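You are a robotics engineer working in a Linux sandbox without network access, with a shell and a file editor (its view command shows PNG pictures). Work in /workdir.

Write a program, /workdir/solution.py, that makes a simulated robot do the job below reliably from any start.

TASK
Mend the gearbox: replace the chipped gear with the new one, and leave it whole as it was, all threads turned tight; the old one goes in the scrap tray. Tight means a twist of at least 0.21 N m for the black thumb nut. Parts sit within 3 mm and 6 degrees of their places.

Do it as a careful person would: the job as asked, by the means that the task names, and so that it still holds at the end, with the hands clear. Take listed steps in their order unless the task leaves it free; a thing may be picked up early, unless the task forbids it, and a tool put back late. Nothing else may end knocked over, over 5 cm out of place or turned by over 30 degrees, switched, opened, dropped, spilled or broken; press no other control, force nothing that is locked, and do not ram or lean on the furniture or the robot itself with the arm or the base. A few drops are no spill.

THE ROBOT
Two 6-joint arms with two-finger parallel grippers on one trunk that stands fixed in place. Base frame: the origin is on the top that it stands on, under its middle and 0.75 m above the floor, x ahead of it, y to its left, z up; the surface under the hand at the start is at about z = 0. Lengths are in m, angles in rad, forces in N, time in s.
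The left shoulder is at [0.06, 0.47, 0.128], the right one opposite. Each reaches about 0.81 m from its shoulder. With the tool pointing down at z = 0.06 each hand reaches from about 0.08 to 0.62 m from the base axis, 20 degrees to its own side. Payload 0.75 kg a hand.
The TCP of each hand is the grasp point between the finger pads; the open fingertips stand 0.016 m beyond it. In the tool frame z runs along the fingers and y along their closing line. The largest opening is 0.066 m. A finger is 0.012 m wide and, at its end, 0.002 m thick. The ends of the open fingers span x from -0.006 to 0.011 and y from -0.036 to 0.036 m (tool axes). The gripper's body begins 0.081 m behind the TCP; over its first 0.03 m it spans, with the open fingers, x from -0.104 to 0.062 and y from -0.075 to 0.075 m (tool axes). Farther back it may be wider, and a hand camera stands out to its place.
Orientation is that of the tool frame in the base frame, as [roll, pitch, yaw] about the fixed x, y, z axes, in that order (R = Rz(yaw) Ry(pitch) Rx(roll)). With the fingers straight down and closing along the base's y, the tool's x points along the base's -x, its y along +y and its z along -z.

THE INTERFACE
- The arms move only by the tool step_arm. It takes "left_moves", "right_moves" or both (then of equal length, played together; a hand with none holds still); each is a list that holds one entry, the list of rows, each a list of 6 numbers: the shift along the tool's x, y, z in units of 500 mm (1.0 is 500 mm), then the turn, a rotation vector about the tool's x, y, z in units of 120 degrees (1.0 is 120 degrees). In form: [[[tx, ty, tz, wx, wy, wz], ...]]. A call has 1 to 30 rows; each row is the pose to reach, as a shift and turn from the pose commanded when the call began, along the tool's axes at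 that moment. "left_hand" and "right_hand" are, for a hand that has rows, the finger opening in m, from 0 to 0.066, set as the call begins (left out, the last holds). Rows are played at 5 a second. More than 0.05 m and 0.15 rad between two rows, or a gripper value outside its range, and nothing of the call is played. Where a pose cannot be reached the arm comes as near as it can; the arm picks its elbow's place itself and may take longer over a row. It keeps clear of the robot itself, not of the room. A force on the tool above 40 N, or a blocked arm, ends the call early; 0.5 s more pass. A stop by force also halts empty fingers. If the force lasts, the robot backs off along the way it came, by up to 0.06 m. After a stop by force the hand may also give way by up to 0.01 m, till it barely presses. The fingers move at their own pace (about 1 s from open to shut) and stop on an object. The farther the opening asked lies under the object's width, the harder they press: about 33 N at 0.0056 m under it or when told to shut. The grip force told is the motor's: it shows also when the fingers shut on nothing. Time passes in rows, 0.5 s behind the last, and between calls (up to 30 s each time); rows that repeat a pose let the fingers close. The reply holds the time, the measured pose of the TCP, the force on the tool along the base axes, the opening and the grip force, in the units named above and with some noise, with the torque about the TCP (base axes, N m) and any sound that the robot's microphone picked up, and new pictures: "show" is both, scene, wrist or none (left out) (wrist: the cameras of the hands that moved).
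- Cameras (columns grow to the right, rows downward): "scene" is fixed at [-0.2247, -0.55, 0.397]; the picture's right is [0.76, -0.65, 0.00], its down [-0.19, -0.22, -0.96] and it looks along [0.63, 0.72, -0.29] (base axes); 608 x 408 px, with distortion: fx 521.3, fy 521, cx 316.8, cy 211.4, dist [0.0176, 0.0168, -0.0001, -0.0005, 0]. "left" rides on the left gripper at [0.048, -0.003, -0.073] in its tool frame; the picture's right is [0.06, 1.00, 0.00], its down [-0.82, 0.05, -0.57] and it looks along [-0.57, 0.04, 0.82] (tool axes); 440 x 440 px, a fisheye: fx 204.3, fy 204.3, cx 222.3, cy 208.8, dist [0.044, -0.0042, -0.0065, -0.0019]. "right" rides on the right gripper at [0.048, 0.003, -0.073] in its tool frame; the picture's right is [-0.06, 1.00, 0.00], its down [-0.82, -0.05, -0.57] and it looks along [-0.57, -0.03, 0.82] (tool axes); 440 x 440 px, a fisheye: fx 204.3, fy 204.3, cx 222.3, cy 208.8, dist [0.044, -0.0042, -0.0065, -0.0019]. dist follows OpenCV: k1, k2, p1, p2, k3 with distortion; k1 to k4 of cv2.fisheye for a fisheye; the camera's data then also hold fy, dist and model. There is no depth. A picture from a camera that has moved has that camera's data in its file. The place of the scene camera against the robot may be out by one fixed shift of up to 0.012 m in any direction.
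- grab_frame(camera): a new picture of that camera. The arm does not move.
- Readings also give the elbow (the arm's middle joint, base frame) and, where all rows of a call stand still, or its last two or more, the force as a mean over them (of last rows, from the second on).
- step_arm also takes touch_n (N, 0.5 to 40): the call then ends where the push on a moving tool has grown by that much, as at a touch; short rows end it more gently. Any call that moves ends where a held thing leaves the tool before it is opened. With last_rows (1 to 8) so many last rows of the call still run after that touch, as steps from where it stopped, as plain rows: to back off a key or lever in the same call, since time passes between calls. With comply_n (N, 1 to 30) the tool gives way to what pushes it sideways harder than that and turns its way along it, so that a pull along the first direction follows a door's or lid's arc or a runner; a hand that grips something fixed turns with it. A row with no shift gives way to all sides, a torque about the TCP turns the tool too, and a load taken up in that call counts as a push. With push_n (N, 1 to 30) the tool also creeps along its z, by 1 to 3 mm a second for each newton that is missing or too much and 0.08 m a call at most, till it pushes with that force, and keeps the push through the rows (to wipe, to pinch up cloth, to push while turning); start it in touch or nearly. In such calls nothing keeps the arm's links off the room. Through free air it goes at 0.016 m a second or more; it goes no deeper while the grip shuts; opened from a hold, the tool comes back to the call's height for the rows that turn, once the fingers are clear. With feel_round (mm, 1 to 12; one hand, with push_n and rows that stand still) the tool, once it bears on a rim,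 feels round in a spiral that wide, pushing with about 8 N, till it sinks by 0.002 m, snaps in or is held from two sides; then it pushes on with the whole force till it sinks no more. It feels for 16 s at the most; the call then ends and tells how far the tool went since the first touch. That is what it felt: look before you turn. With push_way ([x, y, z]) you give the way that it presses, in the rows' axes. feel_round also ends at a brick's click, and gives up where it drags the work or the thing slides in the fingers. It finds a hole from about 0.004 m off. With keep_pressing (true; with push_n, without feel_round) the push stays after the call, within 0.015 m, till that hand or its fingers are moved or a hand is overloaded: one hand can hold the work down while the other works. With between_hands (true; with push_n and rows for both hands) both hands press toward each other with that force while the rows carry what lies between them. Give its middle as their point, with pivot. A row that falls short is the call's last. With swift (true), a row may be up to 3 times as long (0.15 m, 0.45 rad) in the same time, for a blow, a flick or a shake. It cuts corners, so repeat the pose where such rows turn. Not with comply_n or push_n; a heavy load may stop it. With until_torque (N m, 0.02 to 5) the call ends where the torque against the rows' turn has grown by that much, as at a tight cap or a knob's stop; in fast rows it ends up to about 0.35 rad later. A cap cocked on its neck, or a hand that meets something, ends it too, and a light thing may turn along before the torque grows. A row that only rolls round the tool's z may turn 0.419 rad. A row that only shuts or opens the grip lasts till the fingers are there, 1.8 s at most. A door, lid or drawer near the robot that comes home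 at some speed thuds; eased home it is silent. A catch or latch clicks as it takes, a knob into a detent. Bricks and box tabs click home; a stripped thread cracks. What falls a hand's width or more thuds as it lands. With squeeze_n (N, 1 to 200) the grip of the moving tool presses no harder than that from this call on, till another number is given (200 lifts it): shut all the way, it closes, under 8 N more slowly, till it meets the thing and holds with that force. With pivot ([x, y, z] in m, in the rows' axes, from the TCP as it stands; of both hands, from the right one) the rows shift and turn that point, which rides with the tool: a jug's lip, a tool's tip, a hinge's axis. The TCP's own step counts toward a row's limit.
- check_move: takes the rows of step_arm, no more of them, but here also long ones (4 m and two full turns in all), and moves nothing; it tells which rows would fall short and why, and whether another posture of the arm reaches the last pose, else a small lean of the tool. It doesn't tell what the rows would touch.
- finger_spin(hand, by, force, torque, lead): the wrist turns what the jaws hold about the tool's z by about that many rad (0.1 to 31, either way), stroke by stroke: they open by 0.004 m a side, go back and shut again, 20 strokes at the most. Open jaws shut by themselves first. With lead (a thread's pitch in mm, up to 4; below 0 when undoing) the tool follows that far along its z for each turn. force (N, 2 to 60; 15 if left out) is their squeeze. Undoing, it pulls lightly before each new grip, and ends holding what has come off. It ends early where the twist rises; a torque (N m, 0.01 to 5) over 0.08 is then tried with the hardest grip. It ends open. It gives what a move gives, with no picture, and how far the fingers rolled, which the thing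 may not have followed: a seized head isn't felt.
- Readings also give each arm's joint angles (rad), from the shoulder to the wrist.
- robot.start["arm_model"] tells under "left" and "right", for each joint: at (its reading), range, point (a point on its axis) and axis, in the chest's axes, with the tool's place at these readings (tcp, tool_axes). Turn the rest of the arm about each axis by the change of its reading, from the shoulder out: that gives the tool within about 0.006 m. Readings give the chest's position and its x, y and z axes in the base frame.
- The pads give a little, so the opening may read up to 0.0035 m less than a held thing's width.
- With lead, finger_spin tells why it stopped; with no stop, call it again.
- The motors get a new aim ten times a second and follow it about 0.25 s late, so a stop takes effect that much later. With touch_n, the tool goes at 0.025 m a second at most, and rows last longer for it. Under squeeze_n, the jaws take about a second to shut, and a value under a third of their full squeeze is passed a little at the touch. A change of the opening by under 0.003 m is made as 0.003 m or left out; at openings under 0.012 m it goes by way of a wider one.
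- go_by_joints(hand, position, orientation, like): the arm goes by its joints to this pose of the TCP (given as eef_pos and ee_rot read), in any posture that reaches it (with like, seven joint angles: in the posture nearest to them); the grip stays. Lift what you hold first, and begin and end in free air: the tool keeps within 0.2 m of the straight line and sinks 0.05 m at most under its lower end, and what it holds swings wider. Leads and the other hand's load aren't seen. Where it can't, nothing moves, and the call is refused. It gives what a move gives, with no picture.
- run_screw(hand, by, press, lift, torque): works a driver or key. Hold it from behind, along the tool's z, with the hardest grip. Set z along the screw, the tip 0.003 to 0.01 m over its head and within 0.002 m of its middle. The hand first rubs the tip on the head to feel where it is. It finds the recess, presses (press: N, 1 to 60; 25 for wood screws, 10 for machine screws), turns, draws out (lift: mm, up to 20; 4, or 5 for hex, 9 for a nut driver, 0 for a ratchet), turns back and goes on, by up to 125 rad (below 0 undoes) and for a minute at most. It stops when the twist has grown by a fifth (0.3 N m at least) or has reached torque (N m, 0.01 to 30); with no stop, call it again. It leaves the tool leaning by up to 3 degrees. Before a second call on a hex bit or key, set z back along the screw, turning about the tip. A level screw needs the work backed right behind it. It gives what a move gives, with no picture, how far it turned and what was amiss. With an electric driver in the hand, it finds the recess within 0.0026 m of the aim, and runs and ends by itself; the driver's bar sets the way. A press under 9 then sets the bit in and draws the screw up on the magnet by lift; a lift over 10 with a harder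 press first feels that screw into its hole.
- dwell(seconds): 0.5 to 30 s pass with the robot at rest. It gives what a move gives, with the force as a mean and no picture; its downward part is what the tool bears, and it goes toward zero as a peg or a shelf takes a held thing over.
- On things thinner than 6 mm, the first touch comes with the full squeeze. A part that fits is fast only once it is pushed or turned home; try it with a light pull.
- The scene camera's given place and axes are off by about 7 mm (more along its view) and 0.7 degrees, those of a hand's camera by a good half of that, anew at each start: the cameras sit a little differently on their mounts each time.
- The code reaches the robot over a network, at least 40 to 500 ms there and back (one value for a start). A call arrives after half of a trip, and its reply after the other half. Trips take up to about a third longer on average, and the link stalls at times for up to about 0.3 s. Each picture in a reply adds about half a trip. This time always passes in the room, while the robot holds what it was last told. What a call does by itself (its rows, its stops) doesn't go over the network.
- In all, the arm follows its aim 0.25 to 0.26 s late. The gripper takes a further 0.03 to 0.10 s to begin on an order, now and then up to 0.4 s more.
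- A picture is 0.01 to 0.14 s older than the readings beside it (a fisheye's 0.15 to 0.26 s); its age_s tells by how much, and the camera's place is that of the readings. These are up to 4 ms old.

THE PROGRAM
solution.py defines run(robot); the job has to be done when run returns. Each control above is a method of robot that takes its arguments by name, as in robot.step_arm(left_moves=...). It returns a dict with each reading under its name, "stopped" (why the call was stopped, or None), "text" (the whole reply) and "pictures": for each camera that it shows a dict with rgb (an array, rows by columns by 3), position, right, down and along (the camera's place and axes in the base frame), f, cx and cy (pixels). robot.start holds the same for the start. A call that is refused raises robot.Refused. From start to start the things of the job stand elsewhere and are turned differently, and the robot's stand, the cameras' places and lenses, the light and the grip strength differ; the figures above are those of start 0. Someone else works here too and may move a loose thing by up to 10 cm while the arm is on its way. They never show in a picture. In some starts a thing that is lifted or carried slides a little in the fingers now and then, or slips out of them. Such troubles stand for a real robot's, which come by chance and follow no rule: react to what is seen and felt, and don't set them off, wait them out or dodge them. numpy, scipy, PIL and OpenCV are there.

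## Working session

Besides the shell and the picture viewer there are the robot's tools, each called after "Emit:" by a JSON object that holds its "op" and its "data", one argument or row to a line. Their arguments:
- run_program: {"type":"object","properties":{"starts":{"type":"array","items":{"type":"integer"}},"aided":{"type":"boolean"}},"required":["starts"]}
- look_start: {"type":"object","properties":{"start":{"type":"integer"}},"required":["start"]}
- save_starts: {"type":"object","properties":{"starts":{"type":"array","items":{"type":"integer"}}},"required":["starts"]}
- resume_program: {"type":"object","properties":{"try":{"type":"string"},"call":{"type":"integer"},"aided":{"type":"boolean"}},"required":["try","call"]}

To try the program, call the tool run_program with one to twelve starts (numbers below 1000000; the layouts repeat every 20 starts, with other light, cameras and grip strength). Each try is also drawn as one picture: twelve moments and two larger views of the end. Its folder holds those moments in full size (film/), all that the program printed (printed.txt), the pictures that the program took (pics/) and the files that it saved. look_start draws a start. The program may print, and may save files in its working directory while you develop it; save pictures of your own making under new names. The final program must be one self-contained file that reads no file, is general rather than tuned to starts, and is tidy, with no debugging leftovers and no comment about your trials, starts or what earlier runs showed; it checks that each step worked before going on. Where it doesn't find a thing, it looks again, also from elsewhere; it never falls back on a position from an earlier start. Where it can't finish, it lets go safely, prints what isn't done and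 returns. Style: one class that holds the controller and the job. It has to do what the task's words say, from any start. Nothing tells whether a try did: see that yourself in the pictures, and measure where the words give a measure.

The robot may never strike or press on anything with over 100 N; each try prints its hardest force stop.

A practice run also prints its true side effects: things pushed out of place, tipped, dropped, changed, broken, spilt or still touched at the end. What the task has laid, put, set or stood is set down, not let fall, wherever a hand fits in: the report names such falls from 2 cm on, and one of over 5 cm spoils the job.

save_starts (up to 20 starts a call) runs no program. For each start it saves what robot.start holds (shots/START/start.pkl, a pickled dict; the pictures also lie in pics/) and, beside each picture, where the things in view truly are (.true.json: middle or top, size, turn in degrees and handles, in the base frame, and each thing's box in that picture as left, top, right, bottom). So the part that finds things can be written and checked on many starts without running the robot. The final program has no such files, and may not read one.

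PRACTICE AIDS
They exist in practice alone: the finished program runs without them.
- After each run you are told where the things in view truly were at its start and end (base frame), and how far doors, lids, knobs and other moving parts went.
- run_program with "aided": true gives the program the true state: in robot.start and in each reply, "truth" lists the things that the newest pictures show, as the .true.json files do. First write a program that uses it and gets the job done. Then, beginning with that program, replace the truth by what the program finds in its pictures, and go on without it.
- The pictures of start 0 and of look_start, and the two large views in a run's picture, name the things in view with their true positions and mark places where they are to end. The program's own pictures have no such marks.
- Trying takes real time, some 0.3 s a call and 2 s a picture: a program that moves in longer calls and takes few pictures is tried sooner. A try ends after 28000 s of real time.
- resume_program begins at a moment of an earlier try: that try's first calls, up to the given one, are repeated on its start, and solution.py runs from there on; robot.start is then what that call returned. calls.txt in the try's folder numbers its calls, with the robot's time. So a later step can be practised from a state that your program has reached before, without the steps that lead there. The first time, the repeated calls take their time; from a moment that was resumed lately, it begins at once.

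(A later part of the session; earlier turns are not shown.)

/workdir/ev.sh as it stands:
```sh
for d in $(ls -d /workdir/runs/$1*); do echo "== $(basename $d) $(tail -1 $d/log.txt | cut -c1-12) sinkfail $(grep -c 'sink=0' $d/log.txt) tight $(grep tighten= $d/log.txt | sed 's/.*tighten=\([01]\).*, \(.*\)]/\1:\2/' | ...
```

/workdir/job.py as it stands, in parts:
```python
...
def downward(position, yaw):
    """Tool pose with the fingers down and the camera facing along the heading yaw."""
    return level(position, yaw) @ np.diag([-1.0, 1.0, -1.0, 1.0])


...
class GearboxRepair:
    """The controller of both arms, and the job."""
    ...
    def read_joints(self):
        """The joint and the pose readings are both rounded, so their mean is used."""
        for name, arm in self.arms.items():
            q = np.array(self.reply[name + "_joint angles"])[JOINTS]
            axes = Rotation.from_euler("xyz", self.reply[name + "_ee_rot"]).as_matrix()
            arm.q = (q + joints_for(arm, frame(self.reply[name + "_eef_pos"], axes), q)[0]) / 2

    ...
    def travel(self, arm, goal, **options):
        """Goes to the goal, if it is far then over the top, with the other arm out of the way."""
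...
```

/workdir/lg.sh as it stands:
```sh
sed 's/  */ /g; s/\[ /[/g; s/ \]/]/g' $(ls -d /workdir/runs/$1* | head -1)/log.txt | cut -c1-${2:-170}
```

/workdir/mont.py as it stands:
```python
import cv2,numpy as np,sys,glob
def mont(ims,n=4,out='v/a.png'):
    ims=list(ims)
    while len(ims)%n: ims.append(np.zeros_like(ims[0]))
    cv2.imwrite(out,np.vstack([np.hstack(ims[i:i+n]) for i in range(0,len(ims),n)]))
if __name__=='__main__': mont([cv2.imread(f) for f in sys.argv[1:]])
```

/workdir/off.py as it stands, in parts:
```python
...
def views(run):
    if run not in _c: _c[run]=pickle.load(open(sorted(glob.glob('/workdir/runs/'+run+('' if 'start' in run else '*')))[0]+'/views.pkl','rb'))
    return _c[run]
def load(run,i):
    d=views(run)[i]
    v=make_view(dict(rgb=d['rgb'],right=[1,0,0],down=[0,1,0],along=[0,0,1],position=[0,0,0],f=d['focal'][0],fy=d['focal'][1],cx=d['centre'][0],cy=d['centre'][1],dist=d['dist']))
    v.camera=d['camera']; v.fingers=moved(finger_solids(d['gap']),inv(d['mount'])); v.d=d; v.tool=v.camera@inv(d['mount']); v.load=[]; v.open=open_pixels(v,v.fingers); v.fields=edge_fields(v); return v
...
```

Emit:
{"op": "run_program", "data": {
  "starts": [101,102,104,106,107,108,9,115],
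  "aided": true
}}

```text
start 101: the program ran to its end; ended at 1472 s after 687 calls; force stops 0; side effects: none; picture: runs/015_start101/film.png
truly, at the start (base frame, m): twenty-eight-tooth gear middle [0.24, 0.098, 0.043], turned 96.0 degrees; new gear middle [0.382, 0.426, 0.013], turned 116.0 degrees; nineteen-tooth gear middle [0.24, 0.142, 0.056], turned -90.0 degrees; twenty-two-tooth gear middle [0.24, 0.098, 0.069], turned 98.0 degrees; twenty-two-tooth gear middle [0.24, 0.142, 0.069], turned -90.0 degrees; nineteen-tooth gear middle [0.24, 0.098, 0.082], turned 99.0 degrees; hub gear middle [0.24, 0.142, 0.088], turned -90.0 degrees; end plate middle [0.24, 0.12, 0.106], turned -90.0 degrees; black thumb nut middle [0.24, 0.212, 0.118], turned -90.0 degrees; black thumb nut middle [0.24, 0.028, 0.118], turned -90.0 degrees; chipped gear middle [0.24, 0.098, 0.056], turned 97.0 degrees; scrap tray top [0.313, -0.222, 0.004], turned -108.0 degrees; scrap tray middle [0.313, -0.222, 0.016], turned -108.0 degrees; leaflet middle [0.544, 0.088, 0.133], turned -95.0 degrees; packing card middle [0.336, 0.401, 0.003], turned -122.0 degrees
truly, at the end (base frame, m): twenty-eight-tooth gear middle [0.24, 0.098, 0.043], turned 96.0 degrees; new gear middle [0.24, 0.098, 0.056], turned -18.0 degrees; nineteen-tooth gear middle [0.24, 0.142, 0.056], turned -90.0 degrees; twenty-two-tooth gear middle [0.24, 0.098, 0.069], turned 98.0 degrees; twenty-two-tooth gear middle [0.24, 0.142, 0.069], turned -89.0 degrees; nineteen-tooth gear middle [0.24, 0.098, 0.082], turned 100.0 degrees; hub gear middle [0.24, 0.142, 0.088], turned -91.0 degrees; end plate middle [0.24, 0.12, 0.106], turned -90.0 degrees; black thumb nut middle [0.24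, 0.212, 0.118], turned -40.0 degrees; black thumb nut middle [0.24, 0.028, 0.118], turned -31.0 degrees; chipped gear middle [0.316, -0.216, 0.011], turned 107.0 degrees; packing card middle [0.336, 0.399, 0.003], turned -121.0 degrees; scrap tray middle [0.315, -0.218, 0.016], turned -108.0 degrees
The gearbox is mended.

start 102: the program ran to its end; ended at 1452 s after 758 calls; force stops 0; side effects: none; picture: runs/015_start102/film.png
truly, at the start (base frame, m): twenty-eight-tooth gear middle [0.29, 0.048, 0.043], turned 96.0 degrees; sixteen-tooth gear middle [0.29, 0.092, 0.043], turned -90.0 degrees; new gear middle [0.12, 0.203, 0.007], turned -127.0 degrees; nineteen-tooth gear middle [0.29, 0.092, 0.056], turned -90.0 degrees; twenty-two-tooth gear middle [0.29, 0.048, 0.069], turned 98.0 degrees; twenty-two-tooth gear middle [0.29, 0.092, 0.069], turned -90.0 degrees; nineteen-tooth gear middle [0.29, 0.048, 0.082], turned 99.0 degrees; hub gear middle [0.29, 0.092, 0.088], turned -90.0 degrees; end plate middle [0.29, 0.07, 0.106], turned -90.0 degrees; black thumb nut middle [0.29, 0.162, 0.118], turned -90.0 degrees; black thumb nut middle [0.29, -0.022, 0.118], turned -90.0 degrees; chipped gear middle [0.29, 0.048, 0.056], turned 97.0 degrees; scrap tray top [0.306, -0.206, 0.004], turned -103.0 degrees; scrap tray middle [0.306, -0.206, 0.016], turned -103.0 degrees; packing card middle [0.36, 0.33, 0.003], turned -87.0 degrees; leaflet middle [0.539, 0.107, 0.133], turned -88.0 degrees
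truly, at the end (base frame, m): twenty-eight-tooth gear middle [0.29, 0.048, 0.043], turned 96.0 degrees; sixteen-tooth gear middle [0.29, 0.092, 0.043], turned -90.0 degrees; new gear middle [0.29, 0.048, 0.056], turned -131.0 degrees; nineteen-tooth gear middle [0.29, 0.092, 0.056], turned -93.0 degrees; twenty-two-tooth gear middle [0.29, 0.048, 0.069], turned 131.0 degrees; twenty-two-tooth gear middle [0.29, 0.092, 0.069], turned 74.0 degrees; nineteen-tooth gear middle [0.29, 0.048, 0.082], turned -109.0 degrees; hub gear middle [0.29, 0.092, 0.088], turned -76.0 degrees; end plate middle [0.29, 0.069, 0.106], turned -90.0 degrees; black thumb nut middle [0.29, 0.162, 0.118], turned -33.0 degrees; black thumb nut middle [0.29, -0.022, 0.118], turned -46.0 degrees; packing card middle [0.36, 0.33, 0.003], turned -87.0 degrees; scrap tray middle [0.306, -0.206, 0.016], turned -103.0 degrees
Trying again: the left twenty-two-tooth gear slipped out of the fingers.
Trying again: the nineteen-tooth gear slipped out of the fingers.
Trying again: the bronze collar slipped out of the fingers.
The gearbox is mended.

start 104: the program ran to its end; ended at 1397 s after 723 calls; force stops 1, the hardest at 40 N; side effects: none; picture: runs/015_start104/film.png
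truly, at the start (base frame, m): twenty-eight-tooth gear middle [0.24, 0.098, 0.043], turned 96.0 degrees; sixteen-tooth gear middle [0.24, 0.142, 0.043], turned -90.0 degrees; new gear middle [0.171, 0.322, 0.007], turned -84.0 degrees; nineteen-tooth gear middle [0.24, 0.142, 0.056], turned -90.0 degrees; twenty-two-tooth gear middle [0.24, 0.098, 0.069], turned 98.0 degrees; twenty-two-tooth gear middle [0.24, 0.142, 0.069], turned -90.0 degrees; nineteen-tooth gear middle [0.24, 0.098, 0.082], turned 99.0 degrees; hub gear middle [0.24, 0.142, 0.088], turned -90.0 degrees; end plate middle [0.24, 0.12, 0.106], turned -90.0 degrees; black thumb nut middle [0.24, 0.212, 0.118], turned -90.0 degrees; black thumb nut middle [0.24, 0.028, 0.118], turned -90.0 degrees; chipped gear middle [0.24, 0.098, 0.056], turned 97.0 degrees; scrap tray top [0.237, -0.159, 0.004], turned -86.0 degrees; scrap tray middle [0.237, -0.159, 0.016], turned -86.0 degrees; leaflet middle [0.53, 0.069, 0.133], turned -90.0 degrees; packing card middle [0.31, 0.38, 0.003], turned -87.0 degrees
truly, at the end (base frame, m): twenty-eight-tooth gear middle [0.24, 0.098, 0.043], turned 96.0 degrees; sixteen-tooth gear middle [0.24, 0.142, 0.043], turned -90.0 degrees; new gear middle [0.24, 0.098, 0.056], turned -176.0 degrees; nineteen-tooth gear middle [0.24, 0.142, 0.056], turned -90.0 degrees; twenty-two-tooth gear middle [0.24, 0.098, 0.069], turned 115.0 degrees; twenty-two-tooth gear middle [0.24, 0.142, 0.069], turned -90.0 degrees; nineteen-tooth gear middle [0.24, 0.098, 0.082], turned 99.0 degrees; hub gear middle [0.24, 0.142, 0.088], turned -90.0 degrees; end plate middle [0.24, 0.12, 0.106], turned -90.0 degrees; black thumb nut middle [0.24, 0.212, 0.118], turned -30.0 degrees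; black thumb nut middle [0.24, 0.028, 0.118], turned -19.0 degrees; chipped gear middle [0.236, -0.156, 0.011], turned 138.0 degrees; scrap tray top [0.238, -0.159, 0.004], turned -86.0 degrees; packing card middle [0.31, 0.38, 0.003], turned -87.0 degrees; scrap tray middle [0.238, -0.159, 0.016], turned -86.0 degrees
Trying again: the left twenty-two-tooth gear slipped out of the fingers.
The gearbox is mended.

start 106: the program ran to its end; ended at 48 s after 34 calls; force stops 0; side effects: none; picture: runs/015_start106/film.png
truly, at the start (base frame, m): twenty-eight-tooth gear middle [0.34, 0.098, 0.043], turned 96.0 degrees; new gear middle [0.465, 0.114, 0.007], turned -118.0 degrees; nineteen-tooth gear middle [0.34, 0.142, 0.056], turned -90.0 degrees; twenty-two-tooth gear middle [0.34, 0.098, 0.069], turned 98.0 degrees; twenty-two-tooth gear middle [0.34, 0.142, 0.069], turned -90.0 degrees; nineteen-tooth gear middle [0.34, 0.098, 0.082], turned 99.0 degrees; hub gear middle [0.34, 0.142, 0.088], turned -90.0 degrees; end plate middle [0.34, 0.12, 0.106], turned -90.0 degrees; black thumb nut middle [0.34, 0.212, 0.118], turned -90.0 degrees; black thumb nut middle [0.34, 0.028, 0.118], turned -90.0 degrees; chipped gear middle [0.34, 0.098, 0.056], turned 97.0 degrees; scrap tray top [0.362, -0.224, 0.004], turned -115.0 degrees; packing card middle [0.41, 0.38, 0.003], turned -87.0 degrees; scrap tray middle [0.362, -0.224, 0.016], turned -115.0 degrees; leaflet middle [0.622, 0.079, 0.133], turned -92.0 degrees
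truly, at the end (base frame, m): twenty-eight-tooth gear middle [0.34, 0.098, 0.043], turned 96.0 degrees; new gear middle [0.465, 0.114, 0.007], turned -118.0 degrees; twenty-two-tooth gear middle [0.34, 0.098, 0.069], turned 98.0 degrees; hub gear middle [0.34, 0.142, 0.088], turned -90.0 degrees; end plate middle [0.34, 0.12, 0.106], turned -90.0 degrees; black thumb nut middle [0.34, 0.212, 0.118], turned -90.0 degrees; black thumb nut middle [0.34, 0.028, 0.118], turned -90.0 degrees; chipped gear middle [0.34, 0.098, 0.056], turned 97.0 degrees; scrap tray top [0.362, -0.224, 0.004], turned -115.0 degrees; packing card middle [0.41, 0.38, 0.003], turned -87.0 degrees; scrap tray middle [0.362, -0.224, 0.016], turned -115.0 degrees; leaflet middle [0.622, 0.079, 0.133], turned -92.0 degrees
Stopped: row 3 steps farther than a row can; nothing moved. Not done: take off the left thumb nut, take off the right thumb nut, take off the end plate, take off the bronze collar, take off the hub gear, take off the nineteen-tooth gear, take off the left twenty-two-tooth gear, take off the right twenty-two-tooth gear, scrap the chipped gear, put on the new gear, put on the right twenty-two-tooth gear, put on the left twenty-two-tooth gear, put on the nineteen-tooth gear, put on the hub gear, put on the bronze collar, put on the end plate, put on the right thumb nut, put on the left thumb nut
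EXC ^
Refused: row 3 steps farther than a row can; nothing moved

start 107: the program ran to its end; ended at 1369 s after 714 calls; force stops 0; side effects: none; picture: runs/015_start107/film.png
truly, at the start (base frame, m): twenty-eight-tooth gear middle [0.34, -0.002, 0.043], turned 96.0 degrees; new gear middle [0.425, 0.304, 0.013], turned -46.0 degrees; nineteen-tooth gear middle [0.34, 0.042, 0.056], turned -90.0 degrees; twenty-two-tooth gear middle [0.34, -0.002, 0.069], turned 98.0 degrees; twenty-two-tooth gear middle [0.34, 0.042, 0.069], turned -90.0 degrees; nineteen-tooth gear middle [0.34, -0.002, 0.082], turned 99.0 degrees; hub gear middle [0.34, 0.042, 0.088], turned -90.0 degrees; end plate middle [0.34, 0.02, 0.106], turned -90.0 degrees; black thumb nut middle [0.34, 0.112, 0.118], turned -90.0 degrees; black thumb nut middle [0.34, -0.072, 0.118], turned -90.0 degrees; chipped gear middle [0.34, -0.002, 0.056], turned 97.0 degrees; scrap tray top [0.426, -0.235, 0.004], turned -102.0 degrees; scrap tray middle [0.426, -0.235, 0.016], turned -102.0 degrees; packing card middle [0.371, 0.291, 0.003], turned -52.0 degrees; leaflet middle [0.615, 0.012, 0.133], turned -92.0 degrees
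truly, at the end (base frame, m): twenty-eight-tooth gear middle [0.34, -0.002, 0.043], turned 96.0 degrees; sixteen-tooth gear middle [0.34, 0.042, 0.043], turned -90.0 degrees; new gear middle [0.34, -0.002, 0.056], turned -147.0 degrees; nineteen-tooth gear middle [0.34, 0.042, 0.056], turned -89.0 degrees; twenty-two-tooth gear middle [0.34, -0.002, 0.069], turned 131.0 degrees; twenty-two-tooth gear middle [0.34, 0.042, 0.069], turned -73.0 degrees; nineteen-tooth gear middle [0.34, -0.002, 0.082], turned 99.0 degrees; hub gear middle [0.34, 0.042, 0.088], turned -90.0 degrees; end plate middle [0.34, 0.02, 0.106], turned -90.0 degrees; black thumb nut middle [0.34, 0.112, 0.118], turned -36.0 degrees; black thumb nut middle [0.34, -0.072, 0.118], turned -35.0 degrees; chipped gear middle [0.424, -0.234, 0.011], turned -9.0 degrees; scrap tray top [0.426, -0.235, 0.004], turned -102.0 degrees; packing card middle [0.369, 0.29, 0.003], turned -51.0 degrees; scrap tray middle [0.426, -0.235, 0.016], turned -102.0 degrees
The gearbox is mended.

start 108: the program ran to its end; ended at 1480 s after 702 calls; force stops 0; side effects: none; picture: runs/015_start108/film.png
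truly, at the start (base frame, m): twenty-eight-tooth gear middle [0.29, -0.002, 0.043], turned 96.0 degrees; sixteen-tooth gear middle [0.29, 0.042, 0.043], turned -90.0 degrees; new gear middle [0.532, 0.22, 0.007], turned 66.0 degrees; nineteen-tooth gear middle [0.29, 0.042, 0.056], turned -90.0 degrees; twenty-two-tooth gear middle [0.29, -0.002, 0.069], turned 98.0 degrees; twenty-two-tooth gear middle [0.29, 0.042, 0.069], turned -90.0 degrees; nineteen-tooth gear middle [0.29, -0.002, 0.082], turned 99.0 degrees; hub gear middle [0.29, 0.042, 0.088], turned -90.0 degrees; end plate middle [0.29, 0.02, 0.106], turned -90.0 degrees; black thumb nut middle [0.29, 0.112, 0.118], turned -90.0 degrees; black thumb nut middle [0.29, -0.072, 0.118], turned -90.0 degrees; chipped gear middle [0.29, -0.002, 0.056], turned 97.0 degrees; scrap tray top [0.295, -0.272, 0.004], turned -68.0 degrees; scrap tray middle [0.295, -0.272, 0.016], turned -68.0 degrees; packing card middle [0.36, 0.28, 0.003], turned -87.0 degrees; leaflet middle [0.576, -0.07, 0.133], turned -88.0 degrees
truly, at the end (base frame, m): twenty-eight-tooth gear middle [0.29, -0.002, 0.043], turned 98.0 degrees; sixteen-tooth gear middle [0.29, 0.042, 0.043], turned -93.0 degrees; new gear middle [0.29, -0.002, 0.056], turned -87.0 degrees; nineteen-tooth gear middle [0.29, 0.042, 0.056], turned -94.0 degrees; twenty-two-tooth gear middle [0.29, -0.002, 0.069], turned 81.0 degrees; twenty-two-tooth gear middle [0.29, 0.042, 0.069], turned -90.0 degrees; nineteen-tooth gear middle [0.29, -0.002, 0.082], turned 119.0 degrees; hub gear middle [0.29, 0.042, 0.088], turned -62.0 degrees; end plate middle [0.29, 0.019, 0.106], turned -90.0 degrees; black thumb nut middle [0.29, 0.112, 0.118], turned -32.0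 degrees; black thumb nut middle [0.29, -0.072, 0.118], turned -175.0 degrees; chipped gear middle [0.293, -0.262, 0.011], turned 39.0 degrees; scrap tray top [0.293, -0.263, 0.004], turned -68.0 degrees; scrap tray middle [0.293, -0.263, 0.016], turned -68.0 degrees; packing card middle [0.36, 0.28, 0.003], turned -87.0 degrees
Trying again: the left hand does not come free.
Trying again: the nineteen-tooth gear is not where it was.
The gearbox is mended.

start 9: the program ran to its end; ended at 1564 s after 691 calls; force stops 0; side effects: none; picture: runs/015_start9/film.png
truly, at the start (base frame, m): twenty-eight-tooth gear middle [0.29, -0.002, 0.043], turned 96.0 degrees; sixteen-tooth gear middle [0.29, 0.042, 0.043], turned -90.0 degrees; new gear middle [0.464, 0.286, 0.007], turned -129.0 degrees; nineteen-tooth gear middle [0.29, 0.042, 0.056], turned -90.0 degrees; twenty-two-tooth gear middle [0.29, -0.002, 0.069], turned 98.0 degrees; twenty-two-tooth gear middle [0.29, 0.042, 0.069], turned -90.0 degrees; nineteen-tooth gear middle [0.29, -0.002, 0.082], turned 99.0 degrees; hub gear middle [0.29, 0.042, 0.088], turned -90.0 degrees; bronze collar middle [0.29, -0.002, 0.095], turned -90.0 degrees; end plate middle [0.29, 0.02, 0.106], turned -90.0 degrees; black thumb nut middle [0.29, 0.112, 0.118], turned -90.0 degrees; black thumb nut middle [0.29, -0.072, 0.118], turned -90.0 degrees; chipped gear middle [0.29, -0.002, 0.056], turned 97.0 degrees; scrap tray top [0.366, -0.236, 0.004], turned -77.0 degrees; scrap tray middle [0.366, -0.236, 0.016], turned -77.0 degrees; packing card middle [0.36, 0.28, 0.003], turned -87.0 degrees
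truly, at the end (base frame, m): twenty-eight-tooth gear middle [0.29, -0.002, 0.043], turned 96.0 degrees; new gear middle [0.29, -0.002, 0.056], turned 126.0 degrees; twenty-two-tooth gear middle [0.29, -0.002, 0.069], turned 98.0 degrees; hub gear middle [0.29, 0.042, 0.088], turned -61.0 degrees; end plate middle [0.291, 0.02, 0.106], turned -90.0 degrees; black thumb nut middle [0.29, 0.112, 0.118], turned -28.0 degrees; chipped gear middle [0.366, -0.234, 0.011], turned 25.0 degrees; packing card middle [0.36, 0.28, 0.003], turned -87.0 degrees; scrap tray middle [0.366, -0.236, 0.016], turned -77.0 degrees
Trying again: the left hand does not come free.
Trying again: the left twenty-two-tooth gear is not where it was.
The gearbox is mended.

start 115: the program ran to its end; ended at 1649 s after 780 calls; force stops 0; side effects: none; picture: runs/015_start115/film.png
truly, at the start (base frame, m): twenty-eight-tooth gear middle [0.34, 0.048, 0.043], turned 96.0 degrees; sixteen-tooth gear middle [0.34, 0.092, 0.043], turned -90.0 degrees; new gear middle [0.445, 0.213, 0.007], turned 5.0 degrees; nineteen-tooth gear middle [0.34, 0.092, 0.056], turned -90.0 degrees; twenty-two-tooth gear middle [0.34, 0.048, 0.069], turned 98.0 degrees; twenty-two-tooth gear middle [0.34, 0.092, 0.069], turned -90.0 degrees; nineteen-tooth gear middle [0.34, 0.048, 0.082], turned 99.0 degrees; hub gear middle [0.34, 0.092, 0.088], turned -90.0 degrees; bronze collar middle [0.34, 0.048, 0.095], turned -90.0 degrees; end plate middle [0.34, 0.07, 0.106], turned -90.0 degrees; black thumb nut middle [0.34, 0.162, 0.118], turned -90.0 degrees; black thumb nut middle [0.34, -0.022, 0.118], turned -90.0 degrees; chipped gear middle [0.34, 0.048, 0.056], turned 97.0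 degrees; scrap tray top [0.537, -0.209, 0.004], turned -88.0 degrees; packing card middle [0.41, 0.33, 0.003], turned -87.0 degrees; leaflet middle [0.642, 0.139, 0.133], turned -94.0 degrees
truly, at the end (base frame, m): twenty-eight-tooth gear middle [0.34, 0.048, 0.043], turned 96.0 degrees; sixteen-tooth gear middle [0.34, 0.092, 0.043], turned -90.0 degrees; new gear middle [0.34, 0.048, 0.056], turned -158.0 degrees; nineteen-tooth gear middle [0.34, 0.092, 0.056], turned -95.0 degrees; twenty-two-tooth gear middle [0.34, 0.048, 0.069], turned 97.0 degrees; twenty-two-tooth gear middle [0.34, 0.092, 0.069], turned -90.0 degrees; nineteen-tooth gear middle [0.34, 0.048, 0.082], turned 100.0 degrees; hub gear middle [0.34, 0.092, 0.088], turned -91.0 degrees; bronze collar middle [0.34, 0.048, 0.095], turned 44.0 degrees; end plate middle [0.34, 0.07, 0.106], turned -90.0 degrees; black thumb nut middle [0.34, 0.162, 0.118], turned -31.0 degrees; black thumb nut middle [0.34, -0.022, 0.118], turned -7.0 degrees; chipped gear middle [0.536, -0.204, 0.011], turned 19.0 degrees; scrap tray top [0.538, -0.202, 0.004], turned -88.0 degrees; packing card middle [0.41, 0.33, 0.003], turned -87.0 degrees
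Trying again: the bronze collar is not where it was.
The gearbox is mended.
```

```bash
cd /workdir; ./ev.sh 015
```

```text
== 015_start101 687 1472 === sinkfail 1 tight 1:0.47 1:0.39 
== 015_start102 758 1452 === sinkfail 0 tight 1:0.48 1:0.42 
 !! 301 step_arm stopped in row 7 (left hand): the held thing left the tool
301 569 XXX take_off: the left twenty-two-tooth gear slipped out of the fingers tip [-0.2 19.7 93.6] lean [-0.2 0.5] yaw -90.3 gap
 !! 488 step_arm stopped in row 9 (left hand): the held thing left the tool
488 915 XXX put_on: the nineteen-tooth gear slipped out of the fingers tip [-238.4 62.1 154.9] lean [-0.5 -0.2] yaw -39.4 gap 0.0 
 !! 559 step_arm stopped in row 7 (left hand): the held thing left the tool
559 1031 XXX put_on: the bronze collar slipped out of the fingers tip [-126.2 52.9 33.8] lean [0.2 -0.2] yaw -90.4 gap 0.0 23.0 F 
== 015_start104 723 1397 === sinkfail 4 tight 0:0.05 1:0.25 1:0.24 
 !! 142 step_arm stopped in row 7 (left hand): the force on the tool passed its limit at 40 N 
 !! 294 step_arm stopped in row 20 (left hand): the held thing left the tool
294 584 XXX take_off: the left twenty-two-tooth gear slipped out of the fingers tip [128.7 347.4 141.4] lean [-0.9 -1.4] yaw -90.2
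== 015_start106 32 48 === MA sinkfail 0 tight 
 File "/workdir/job.py", line 1426, in mend
 File "/workdir/job.py", line 1338, in get_ready
 File "/workdir/job.py", line 947, in calibrate
 File "/workdir/job.py", line 833, in travel
 File "/workdir/job.py", line 774, in play
 File "/workdir/job.py", line 755, in step
 File "/workdir/job.py", line 727, in call
 File "/workdir/dev.py", line 9, in f
 File "/workdir/dev.py", line 82, in session
 File "solution.py", line 4, in <lambda>
 File "/workdir/job.py", line 1435, in mend
 File "/workdir/job.py", line 1421, in give_up
 File "/workdir/job.py", line 838, in rest
 File "/workdir/job.py", line 833, in travel
 File "/workdir/job.py", line 774, in play
 File "/workdir/job.py", line 755, in step
 File "/workdir/job.py", line 727, in call
 File "/workdir/dev.py", line 9, in f
== 015_start107 714 1369 === sinkfail 5 tight 1:0.49 1:0.43 
 !! 669 step_arm stopped in row 5 (left hand): it sank and bears again, or is held from two sides
== 015_start108 702 1480 === sinkfail 3 tight 1:0.43 0:0.14 1:0.48 
407 864 XXX put_on: the left hand does not come free tip [-2.1 -23.8 103. ] lean [0.6 -1.3] yaw -97.8 gap 61.5 0.0 F [7.9, -13.8, 
461 971 XXX lower_onto: the nineteen-tooth gear is not where it was tip [-205.9 178.5 43.3] lean [0.8 -0.7] yaw -70.1 gap 66.0 0.1
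== 015_start115 780 1648 === sinkfail 4 tight 0:0.06 1:0.17 1:0.36 
519 1127 XXX lower_onto: the bronze collar is not where it was tip [-14.8 199. 41. ] lean [0.1 0.1] yaw 0.1 gap 65.8 0.0 F [1.4, -
== 015_start9 691 1563 === sinkfail 3 tight 1:0.44 1:0.46 
404 901 XXX put_on: the left hand does not come free tip [2.2 -25.2 104.3] lean [1.1 -0.7] yaw -81.3 gap 61.5 0.1 F [7.8, -16.4, 1
441 989 XXX lower_onto: the left twenty-two-tooth gear is not where it was tip [-55.6 285.5 34.4] lean [-1.5 1.2] yaw -120.3 gap 6
```

```bash
cd /workdir; ./lg.sh 015_start106 | head -12; python3 calls.py 015_start106 22 32; echo; ./lg.sh 015_start108 150 | awk '$1>=398 && $1<=470' | grep -v sight | cut -c1-150; python3 calls.py 015_start108 401 409
```

```text
7 12 sight 1 right 1.0 190 [-14.7 16.7 -1.7]
7 12 sight 1 right 0.83 189 [14.2 -16.9 -1.4]
10 16 sight 2 right 0.98 239 [-18.6 16.6 -2.2]
10 16 sight 2 right 0.83 236 [18.3 -16. -1.7]
13 22 sight 3 right 0.99 310 [-2. -3.9 -0.9]
16 26 sight 4 right 0.93 316 [2.7 1.2 0.]
19 30 sight 5 right 0.96 358 [-0.1 0.3 -0.3]
22 34 sight 6 right 0.88 245 [1. -0.5 -0.8]
25 38 sight 7 right 0.93 368 [0.2 -0.5 -0.9]
28 42 sight 8 right 0.96 302 [0.4 -1.2 -0.4]
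31 46 sight 9 right 0.99 236 [-0.2 -1.7 -0.1]
32 48 Traceback (most recent call last):
23 10 [-33.7 -53.9 9.6 18.3 10.7 606.4] -> [ -3.3 -106.6 151.9] dq F [-9.6, -15.3, -4.0] -0.01 66.0
26 11 [42.7 20.4 6.9 5.5 3.9 790.4] -> [-41.4 -84.8 147. ] dq [78 -12 41 3 -31 869] F [2.9, 5.7, 3.4] 0.02 66.0
29 11 [-0.7 -1.6 -3. 5.2 -6.3 702.6] -> [-43.6 -87.1 133.4] dq [ 3 28 -6 -3 18 701] F [-0.8, -3.4, -5.2] -0.01 66.0
32 1 [0. 0. 0. 0. 0. 0.] {'right_hand': 0.066} -> [-43.5 -86.9 137.1] dq [ 0 0 -13 0 6 0] F [-1.1, -4.2, -3.6] -0.01 66.0

400 848 match 74 right twenty 0.68 at [-0.9 -22.1 122.5] d [0. -0.4 -0.1] tilt [-1.1 -0.7] yaw 15.8 grip [1.4 0. 17.] err [-0.1 -0.2 -0.1] tilt 1 yaw 
402 852 sink=1.00 tip [-0.2 -23.6 100.9] lean [0.4 -0.5] yaw -97.6 gap 46.6 33.0 F [6.9, -14.5, 2.3] [0.2, 0.17, -0.03]
403 858 sink=1.00 tip [-0.3 -24.4 63.3] lean [1.1 -1.9] yaw -97.7 gap 46.6 32.8 F [-2.7, 7.0, 2.4] [-0.14, -0.02, 0.02]
407 864 XXX put_on: the left hand does not come free tip [-2.1 -23.8 103.] lean [0.6 -1.3] yaw -97.8 gap 61.5 0.0 F [7.9, -13.8, 0.2] [0.0, 0.09, -0.0
412 872 match 75 right twenty 0.53 at [-0.2 -22.4 62.4] d [-0.2 -0.4 0.] tilt [-0.1 -0.1] yaw 0.1 err [-0.2 -0.4 -0.2] tilt 0 yaw 82.0
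412 872 match 75 right twenty 0.51 at [-0.3 -22.1 63.9] d [-0.3 -0.1 -1.] tilt [-0.1 -0.3] yaw 0.2 err [-0.3 -0.1 1.3] tilt 0 yaw 82.0
412 872 match 75 right twenty 0.48 at [-0.6 -21.8 65.7] d [-0.6 0.2 -1.7] tilt [0.2 -0.3] yaw 0.3 err [-0.6 0.2 3.1] tilt 0 yaw 82.0
412 872 match 75 right twenty 0.38 at [-1.1 -21.4 68.2] d [-1.1 0.6 -1.7] tilt [0.2 -0.2] yaw 0.2 err [-1.1 0.6 5.6] tilt 0 yaw 82.0
412 872 match 75 right twenty 0.30 at [-1.7 -21. 70.6] d [-1.7 1. -1.8] tilt [0.5 -0.1] yaw 0.0 err [-1.6 1. 8.] tilt 0 yaw 82.0
412 872 match 75 right twenty 0.22 at [-1.8 -20.3 73.1] d [-1.8 1.7 -1.8] tilt [0.2 -0.4] yaw 0.3 err [-1.8 1.6 10.5] tilt 0 yaw 82.0
412 872 match 75 right twenty 0.13 at [-0.9 -20.2 76.2] d [-0.9 1.8 -1.2] tilt [-0.3 -0.] yaw -1.6 err [-0.9 1.7 13.6] tilt 0 yaw 82.0
412 872 match 75 right twenty 0.10 at [-0.6 -21.5 79.3] d [-0.6 0.5 -0.6] tilt [0. -0.1] yaw -7.3 err [-0.6 0.5 16.7] tilt 0 yaw 82.0
412 872 match 75 right twenty 0.09 at [-1.1 -21.2 81.8] d [-1.1 0.8 -0.6] tilt [0. 0.] yaw 9.0 err [-1.1 0.8 19.2] tilt 0 yaw 82.0
412 872 match 75 right twenty 0.08 at [-1.5 -21. 84.6] d [-1.5 1. -0.3] tilt [-0. -0.] yaw 10.1 err [-1.5 1. 22.] tilt 0 yaw 82.0
412 872 match 75 right twenty 0.08 at [-1.6 -20.8 86.8] d [-1.6 1.2 -0.6] tilt [0. 0.] yaw 10.5 err [-1.6 1.2 24.2] tilt 0 yaw 82.0
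412 872 match 75 right twenty 0.04 at [0.6 -22.9 90.1] d [0.6 -0.9 0.2] tilt [0.1 -0.] yaw 1.7 err [0.6 -0.9 27.5] tilt 0 yaw 82.0
412 872 match 75 right twenty 0.03 at [0.2 -21.8 92.] d [0.2 0.2 -0.4] tilt [0.1 0.1] yaw -1.6 err [0.2 0.2 29.4] tilt 0 yaw 82.0
412 872 match 75 right twenty 0.02 at [0. -22. 94.3] d [0. 0. -0.6] tilt [0.1 -0.] yaw 1.4 err [0. 0. 31.7] tilt 0 yaw 82.0
412 872 match 75 right twenty 0.01 at [-1.5 -22.5 97.] d [-1.5 -0.5 -0.4] tilt [0.2 -0.1] yaw 6.2 err [-1.5 -0.5 34.4] tilt 0 yaw 82.0
412 872 match 75 right twenty 0.07 at [0.5 -21.6 99.7] d [0.5 0.4 -0.2] tilt [-0. -0.1] yaw 5.1 err [0.5 0.4 37.1] tilt 0 yaw 82.0
412 872 match 75 right twenty 0.08 at [0.4 -21.3 102.7] d [0.4 0.7 0.3] tilt [-0.2 0.1] yaw 6.7 err [0.4 0.7 40.1] tilt 0 yaw 82.0
412 872 match 75 right twenty 0.08 at [0. -20.9 104.6] d [0. 1.1 -0.3] tilt [-0.1 -0.] yaw 6.7 err [0. 1.1 42.] tilt 0 yaw 82.0
412 872 match 75 right twenty 0.07 at [-0.3 -20.4 106.8] d [-0.3 1.6 -0.6] tilt [-0. 0.1] yaw 13.2 err [-0.3 1.6 44.2] tilt 0 yaw 82.0
412 872 match 75 right twenty 0.06 at [-1.8 -22.6 109.3] d [-1.8 -0.6 -0.6] tilt [0. 0.] yaw -2.9 err [-1.8 -0.6 46.7] tilt 0 yaw 82.0
412 872 match 75 right twenty 0.04 at [-0.7 -21.2 111.9] d [-0.7 0.8 -0.5] tilt [0. 0.1] yaw -7.3 err [-0.7 0.8 49.3] tilt 0 yaw 82.0
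415 882 match 76 right twenty 0.59 at [-0. -22.4 62.4] d [0.1 0. -0.] tilt [-0. 0.1] yaw 0.2 err [-0. -0.4 -0.2] tilt 0 yaw 82.0
420 889 lower_onto tip [-0.5 -25.3 66.2] lean [0.3 -0.3] yaw -98.0 gap 66.0 0.1 F [1.2, -3.9, 3.4] [0.21, 0.15, 0.07]
424 896 match 77 right twenty 0.70 at [0.3 -22.5 135.9] d [-0.1 -0.5 -0.3] tilt [-0.1 -0.6] yaw 16.5 grip [2.4 0. 19.9] err [0.3 -0.6 -0.7] tilt 1 yaw
427 900 match 78 right twenty 0.65 at [-0.9 -22.7 120.1] d [0. -0. -0.1] tilt [0.5 -0.7] yaw 32.7 grip [2.3 0.1 20.] err [0.2 -0.8 -0.5] tilt 1 yaw 82
429 905 sink=1.00 tip [-0.3 -24.9 97.4] lean [0.2 -0.7] yaw -98.2 gap 46.6 32.8 F [8.5, -16.5, 1.8] [0.2, 0.19, -0.01]
430 910 sink=1.00 tip [-0.4 -25.3 66.2] lean [0.8 -2.] yaw -98.3 gap 46.6 32.8 F [3.2, -4.5, 6.2] [0.29, 0.22, -0.02]
436 917 match 79 right twenty 0.61 at [0.1 -22.6 62.4] d [0.1 -0.6 -0.] tilt [0.2 0.2] yaw 32.3 err [0.1 -0.6 -0.2] tilt 0 yaw 81.0
436 917 === MARK put_on left twenty-two-tooth gear
439 926 match 80 left twenty- 0.73 at [-48.9 279.1 -1.6] d [-0.1 -0.3 -0.4] tilt [0. -0.1] yaw 11.0 err [-0.9 -0.9 -2.2] tilt 0 yaw -120.0
443 932 lower_onto tip [-50.6 277.6 0.6] lean [-0.3 0.3] yaw -120.0 gap 66.0 0.1 F [0.1, -1.2, 2.1] [-0.16, -0.17, 0.03]
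447 938 match 81 left twenty- 0.79 at [-50.6 279.6 42.6] d [0.2 0.1 0.1] tilt [0.1 0.] yaw 10.8 grip [2.1 0.1 18.] err [-0.6 -0.4 -2.] tilt 0 yaw -120
450 946 match 82 left twenty- 0.65 at [1.8 21.1 125.6] d [-0. -0.4 -0.5] tilt [0.1 -0.3] yaw 57.8 grip [1.7 0.1 18.5] err [-0.2 -0.9 -1.] tilt 0 yaw -
452 951 sink=1.00 tip [-0.3 19.6 103.9] lean [-0.2 0.1] yaw -89.5 gap 46.6 33.2 F [7.2, -10.5, 1.7] [0.24, 0.13, -0.03]
453 956 sink=1.00 tip [-0.5 19.2 64.7] lean [0.7 -1.4] yaw -89.7 gap 46.6 32.5 F [-0.4, 3.7, 6.5] [0.07, 0.0, 0.0]
458 963 match 83 left twenty- 0.70 at [-0.4 21.8 62.7] d [-0.4 -0.2 0.3] tilt [0.1 0.2] yaw 57.8 err [-0.4 -0.2 0.1] tilt 0 yaw -90.0
458 963 === MARK put_on nineteen-tooth gear
461 971 match 84 nineteen-too 0.02 at [-205.2 184.7 -1.1] d [2. 1.4 0.] tilt [0. -0.] yaw 28.0 err [72.8 12.7 -1.7] tilt 0 yaw 124.0
461 971 XXX lower_onto: the nineteen-tooth gear is not where it was tip [-205.9 178.5 43.3] lean [0.8 -0.7] yaw -70.1 gap 66.0 0.1 F [-1.5, -1.4, 4.5]
466 981 match 85 nineteen-too 0.57 at [-278.4 172.2 0.1] d [-1.4 -0.8 -1.9] tilt [1. -0.1] yaw -8.6 err [-0.3 0.2 -0.5] tilt 0 yaw 124.0
469 987 match 86 nineteen-too 0.82 at [-279.7 172.3 -1.2] d [-1.2 0.1 -1.3] tilt [0.9 -0.2] yaw -8.7 err [-1.6 0.3 -1.8] tilt 0 yaw 124.0
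401 1 [ 1.8 3.5 1.2 16.2 -15.6 -14.5] -> [ 0.3 -21.4 120.4] dq F [9.1, -18.2, 2.2] 0.01 46.6
402 12 [0. 0. 0. -0. -0. 0.] {'push_n': 3} -> [ 0. -21.8 100. ] dq [-1 -8 82 5 -87 1] F [6.9, -14.5, 2.3] -0.03 46.6
403 22 [0. 0. 0. 0. -0. 0.] {'push_n': 6} -> [-0.1 -22.6 62.4] dq [ 2 1 126 -1 -153 0] F [-2.7, 7.0, 2.4] 0.02 46.6
404 4 [0. 0. -3. 0. 0. 0.] {'left_hand': 0.061} -> [-1.6 -21.8 63.2] dq [0 0 -4 5 11 -1] F [-7.7, 13.6, -2.4] 0.0 61.5
405 9 [-1.4 -1.1 -40. 1.1 -0.6 4.5] -> [-1.2 -21.5 90.1] dq [ 0 0 -91 -3 110 -1] F [-3.1, 7.6, -4.5] -0.01 61.5
406 3 [-0.3 -0.9 -13.1 -7.5 -18.4 -5.9] -> [-2. -21.6 94.8] dq [0 -4 -9 4 12 0] F [4.8, -10.2, -1.3] 0.01 61.5
407 2 [1.5 -0.7 -4.8 -7.9 -8.8 0.3] -> [-1.9 -22. 102. ] dq [ 0 -14 0 -1 1 1] F [7.9, -13.8, 0.2] -0.02 61.5
408 1 [0. 0. 0. 0. 0. 0.] {'squeeze_n': 200, 'left_hand': 0.062} -> [-1.9 -22. 102.7] dq [0 -1 0 0 0 0] F [7.0, -14.3, 0.2] 0.01 61.5
409 9 [-2.6 -0.7 -44.1 -2.4 -7.2 5.8] -> [-2.3 -20.6 144.2] dq [ -1 -15 -113 -1 122 3] F [-0.9, 2.2, -5.8] 0.01 61.5
```

```bash
cd /workdir; cat > tw.py <<'E'
import sys,glob,pickle,numpy as np
for d in sorted(glob.glob('runs/'+sys.argv[1]+'*')):
    L=pickle.load(open(d+'/log.pkl','rb')); o=''
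    for n,k,r in L:
        if n!='step_arm': continue
        h='left' if 'left_moves' in k else 'right'; R=np.array(k[h+'_moves'][0])
        if 'until_torque' in k: o+=' [%.2f]'%r[h+'_ft_torque'][2] if r['stopped'] else '.'
        elif len(R)==3 and not R[:,:5].any() and R[0,5]==R[2,5]>0: o+=' %d'%round(100*r[h+'_ft_torque'][2]); g=r[h+'_grasp_force']
    print(d[9:],o and g,o)
E
python3 tw.py 015
```

```text
start101 33.1 ......... [0.00] 8 5 8 21 18 24 35 39 47......... [-0.27] 35 35 29 26 13 39
start102 33.3 ......... [-0.21] 48......... [-0.20] 26 21 26 35 42
start104 32.4 . [-0.05] 8 3 8 5 8 2 9 9 7 5 5 7 7 6 5 5 6 7 5...... [0.02] 7 8 17 27 37 38 35 29 25......... [-0.02] 10 23 33 34 39 33 24
start106  
start107 32.9 ......... [-0.24] 39 49......... [0.02] 8 13 18 28 35 43
start108 33.2 ......... [-0.04] 43......... [-0.01] 12 11 21 26 29 20 21 14 [-0.17] 18 25 35 48
start115 33.0 . [-0.10] 6 7 9 6 8 7 8 8 7 6 5 4 5 6 4 6 9 7 6....... [-0.22] 29 37 35 37 4 17......... [-0.22] 37 30 12 25 35 36
start9 32.7 ......... [-0.19] 17 29 39 44......... [-0.19] 34 46
```

```bash
cd /workdir; cat > a16.py <<'E'
from dev import *
np.set_printoptions(precision=3)
L=pickle.load(open('runs/015_start106/log.pkl','rb')); st=pickle.load(open('runs/015_start106/state_32.pkl','rb'))
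s=GearboxRepair.__new__(GearboxRepair); s.__dict__.update(st); a=s.arms['right']; print(a.limits)
for i in (20,23,26,29,31,32): s.reply=L[i-1][2]; s.read_joints(); print(i,a.q,s.reply['right_joint angles'],s.reply['right_eef_pos'],s.reply['right_ee_rot'])
s.reply=L[29][2]; s.read_joints()
s.step=lambda arm,rows,**k:print(np.array(rows)[:6]) or exit()
p=s.play; s.play=lambda arm,path,**k:print(np.array(path)[:6]) or p(arm,path,**k)
s.travel(a,downward([-.02,.05,.165],0))
E
python3 a16.py
```

```text
[[-3.024 -1.785  0.33  -3.024 -1.803 -3.024]
 [ 3.024  1.192  3.077  3.024  2.169  3.024]]
20 [1.141 0.86  0.419 0.072 1.834 0.583] [1.141, 0.859, 0.0, 0.422, 0.072, 1.833, 0.583] [0.2803, 0.0442, 0.1661] [3.068, -0.012, -2.564]
23 [1.034 0.879 0.356 0.073 1.872 1.084] [1.033, 0.876, 0.0, 0.363, 0.073, 1.868, 1.084] [0.334, 0.0177, 0.1731] [3.079, -0.043, 3.115]
26 [1.112 0.867 0.398 0.075 1.841 1.953] [1.112, 0.867, 0.0, 0.398, 0.075, 1.84, 1.953] [0.2951, 0.0389, 0.1678] [3.135, -0.08, 2.321]
29 [1.115 0.895 0.392 0.072 1.859 2.655] [1.115, 0.895, 0.0, 0.391, 0.072, 1.859, 2.655] [0.2934, 0.0373, 0.1536] [-3.078, -0.028, 1.621]Traceback (most recent call last):
  File "/workdir/a16.py", line 5, in <module>
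    for i in (20,23,26,29,31,32): s.reply=L[i-1][2]; s.read_joints(); print(i,a.q,s.reply['right_joint angles'],s.reply['right_eef_pos'],s.reply['right_ee_rot'])
                                                     ~~~~~~~~~~~~~^^
  File "/workdir/job.py", line 734, in read_joints
    q = np.array(self.reply[name + "_joint angles"])[JOINTS]
                 ~~~~~~~~~~^^^^^^^^^^^^^^^^^^^^^^^^
KeyError: 'left_joint angles'
```

```bash
cd /workdir; ./lg.sh 015_start104 150 | awk '$1>=132 && $1<=150' | grep -v sight;  python3 calls.py 015_start104 138 146; for s in 101 108 115; do ./lg.sh 015_start$s 150 | sed -n '/MARK scrap/,/MARK put/p' | grep -v sight | tail -5; done
```

```text
132 251 stroke=3.77 tip [-0.1 91.9 113.7] lean [-0.2 0.3] yaw 50.6 gap 25.4 32.6 F [-1.4, 2.1, 0.3] [0.16, 0.0, -0.03]
136 255 match 33 left thumb n 0.70 at [2.4 90.9 147.7] d [0.6 0.2 -0.2] tilt [-0.2 1.] yaw 1.1 grip [-0.6 -0.4 11.8] err [0.3 -0. -1.1] tilt 1 yaw -6.
140 269 match 34 left thumb n 0.75 at [-113.1 -2.4 45.6] d [-0.1 -0. -0.1] tilt [-0.8 -0.2] yaw 129.0 grip [-0.7 -0.3 11.8] err [-1.2 0.5 -2.2] tilt 1
143 275 sink=0.00 tip [-110.6 -1.3 -0.6] lean [0.3 -0.4] yaw 179.9 gap 25.7 33.1 F [0.9, -0.1, 9.4] [0.31, 0.1, 0.02]
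148 281 match 35 left thumb n 0.83 at [-110. -2.7 -0.3] d [1.3 -1.8 -0.3] tilt [-0. -0.] yaw 129.3 err [1. 0.3 -1.1] tilt 0 yaw 122.0
148 281 === MARK take_off right thumb nut
138 22 [-30.5 -23.2 114.4 4.8 -5.3 1166.9] -> [-112.3 -2.9 45.7] dq F [1.0, -1.6, 4.5] -0.06 25.4
141 8 [ 4.2 -3.8 35. 1.9 -2.1 -16.8] -> [-112.1 0.1 10.1] dq [ -5 62 53 6 -115 -2] F [0.6, -1.9, 4.4] -0.03 25.4
142 9 [0. 0. 0. -0. -0. 0.] {'push_n': 4} -> [-111.3 1.2 2.8] dq [ 0 14 10 -5 -22 0] F [1.8, -0.7, 1.2] 0.02 25.4
143 6 [0. 0. 0. -0. 0. 0.] {'push_n': 4} -> [-111.6 -0.6 2.8] dq [2 1 -1 0 -7 2] F [0.9, -0.1, 9.4] 0.02 25.7
144 4 [0. 0. -3. 0. 0. 0.] {'left_hand': 0.0404} -> [-111.5 -1.1 2.9] dq [0 0 0 0 -2 0] F [1.2, -3.1, 1.5] -0.03 40.3
145 9 [-1.2 4.5 -47.1 -16.7 0.2 5.4] -> [-112. 3.1 38.7] dq [-2 -73 -41 0 133 4] F [-0.2, 0.9, -8.0] 0.04 40.6
146 1 [0. 0. 0. 0. 0. 0.] {'left_hand': 0.066} -> [-112.4 2.3 40.7] dq [0 -4 -2 3 2 -3] F [0.6, -2.2, -5.7] -0.04 65.7
376 789 match 72 chipped gear 0.50 at [-128. -193.6 38.1] d [0.4 -0. 0.5] tilt [0.2 0.4] yaw 52.8 grip [2.2 -0. 18.] err [0. 0.5 -2.5] tilt 1 yaw 125.
379 798 match 73 chipped gear 0.53 at [72.6 -338.5 49.2] d [-0.3 0. 0.4] tilt [1. -0.7] yaw 36.2 grip [2.5 -0.1 17.7] err [0.7 0.4 -2.4] tilt 1 yaw 10
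381 804 sink=1.00 tip [76.5 -340.8 2.6] lean [-0.3 -0.1] yaw -18.9 gap 52.7 33.1 F [-0.1, -0.4, 14.8] [-0.38, 0.37, 0.01]
386 810 match 74 chipped gear 0.52 at [75.6 -335.3 2.3] d [1.5 4.8 -1.7] tilt [0.1 -0.] yaw 35.0 err [-0.4 0.7 -2.3] tilt 0 yaw 107.0
386 810 === MARK put_on new gear
349 739 match 65 chipped gear 0.55 at [1.3 -21.2 140.2] d [-0.4 0.6 -0.3] tilt [0. 0.7] yaw 1.5 grip [1.5 0.5 17.] err [0.3 -0.1 -1.4] tilt 0 yaw 102.
352 747 match 66 chipped gear 0.63 at [4.1 -289.6 49.2] d [0.5 0.1 -0.] tilt [0. -0.5] yaw -62.2 grip [1. 0.3 17.1] err [-0.9 1.4 -2.4] tilt 1 yaw 39.
354 753 sink=1.00 tip [4.9 -288.7 3.2] lean [-0.2 0.3] yaw 23.0 gap 44.2 32.3 F [-2.0, -0.8, 20.1] [-0.43, 0.33, 0.04]
359 760 match 67 chipped gear 0.51 at [1.4 -280.5 2.3] d [-2.5 8.3 -1.7] tilt [0.1 0.] yaw -61.8 err [-1.6 1.5 -2.3] tilt 0 yaw 39.0
359 760 === MARK put_on new gear
376 816 match 69 chipped gear 0.57 at [-177. -69.8 42.9] d [-0.4 0.4 0.2] tilt [0.1 0.8] yaw 51.1 grip [3.3 0.4 18.3] err [-1. 0.2 -2.7] tilt 0 yaw 10
380 828 match 70 chipped gear 0.49 at [197.7 -280.3 45.4] d [0.7 -0.3 -0.2] tilt [0.4 0.5] yaw -38.3 grip [2.6 0.1 18.5] err [0.7 0.7 -2.2] tilt 1 yaw
382 833 sink=1.00 tip [198.5 -280. 4.3] lean [-0. -0.] yaw -0.2 gap 44.7 32.6 F [4.1, 0.6, 7.2] [0.28, -0.04, 0.02]
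387 840 match 71 chipped gear 0.42 at [195.2 -273.2 2.9] d [-0.7 6.7 -1.1] tilt [0.1 -0.] yaw -38.1 err [-0.8 0.8 -1.7] tilt 0 yaw 19.0
387 840 === MARK put_on new gear
```

```bash
cd /workdir; sed -i 's/for i in (20,23,26,29,31,32)/for i in (30,)/' a16.py; python3 a16.py; python3 calls.py 015_start108 353 357; python3 - <<'E'
from off import *
mont([cv2.resize(views(r)[i]['rgb'][...,::-1],None,fx=.72,fy=.72) for r,i in (('015_start108',66),('015_start108',67),('015_start101',73),('015_start101',74))],4)
E
```

```text
[[-3.024 -1.785  0.33  -3.024 -1.803 -3.024]
 [ 3.024  1.192  3.077  3.024  2.169  3.024]]
30 [1.115 0.897 0.377 0.072 1.866 2.655] [1.115, 0.895, 0.0, 0.38, 0.072, 1.864, 2.655] [0.2935, 0.0376, 0.1573] [-3.082, -0.033, 1.621]
[[1.115 0.943 0.33  0.072 1.931 2.655]
 [1.115 0.981 0.33  0.072 1.993 2.654]
 [1.115 1.063 0.33  0.072 2.093 2.653]
 [1.115 0.925 0.33  0.072 1.999 2.654]
 [1.118 0.924 0.332 0.068 1.995 2.628]
 [1.123 0.918 0.341 0.06  1.986 2.569]]
[[-0.006 -0.002  0.012  0.03  -0.057 -0.   ]
 [-0.018 -0.007  0.032  0.078 -0.145 -0.005]
 [-0.038 -0.014  0.07   0.165 -0.304 -0.   ]
 [-0.018 -0.01  -0.016  0.035 -0.069 -0.004]
 [-0.018 -0.012 -0.012  0.039 -0.08  -0.039]
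 [-0.016 -0.013 -0.013  0.03  -0.076 -0.101]]
353 8 [-1.4 1.3 34.7 12.9 -0.7 -9. ] -> [ 3.8 -288.8 15.1] dq F [1.7, 0.5, 3.3] 0.03 44.2
354 10 [0. 0. 0. -0. -0. 0.] {'push_n': 4} -> [ 3.4 -288.9 2.1] dq [ 0 29 17 1 -46 -2] F [-2.0, -0.8, 20.1] 0.04 44.2
355 4 [0. 0. -3. 0. 0. 0.] {'right_hand': 0.066} -> [ 5.6 -289.5 2.2] dq [-3 -1 1 -5 -7 0] F [4.7, -1.1, 9.1] 0.02 65.6
356 9 [-4. 0.8 -52.8 -10.9 -37. 1.1] -> [ 4.2 -287.9 42.3] dq [ 7 -86 -55 -1 144 9] F [-0.7, 1.4, -6.3] -0.03 66.0
357 1 [0. 0. 0. 0. 0. 0.] {'right_hand': 0.066} -> [ 4.1 -288. 42.5] dq [0 0 -1 0 2 0] F [0.4, 0.9, -7.2] -0.04 66.0
```

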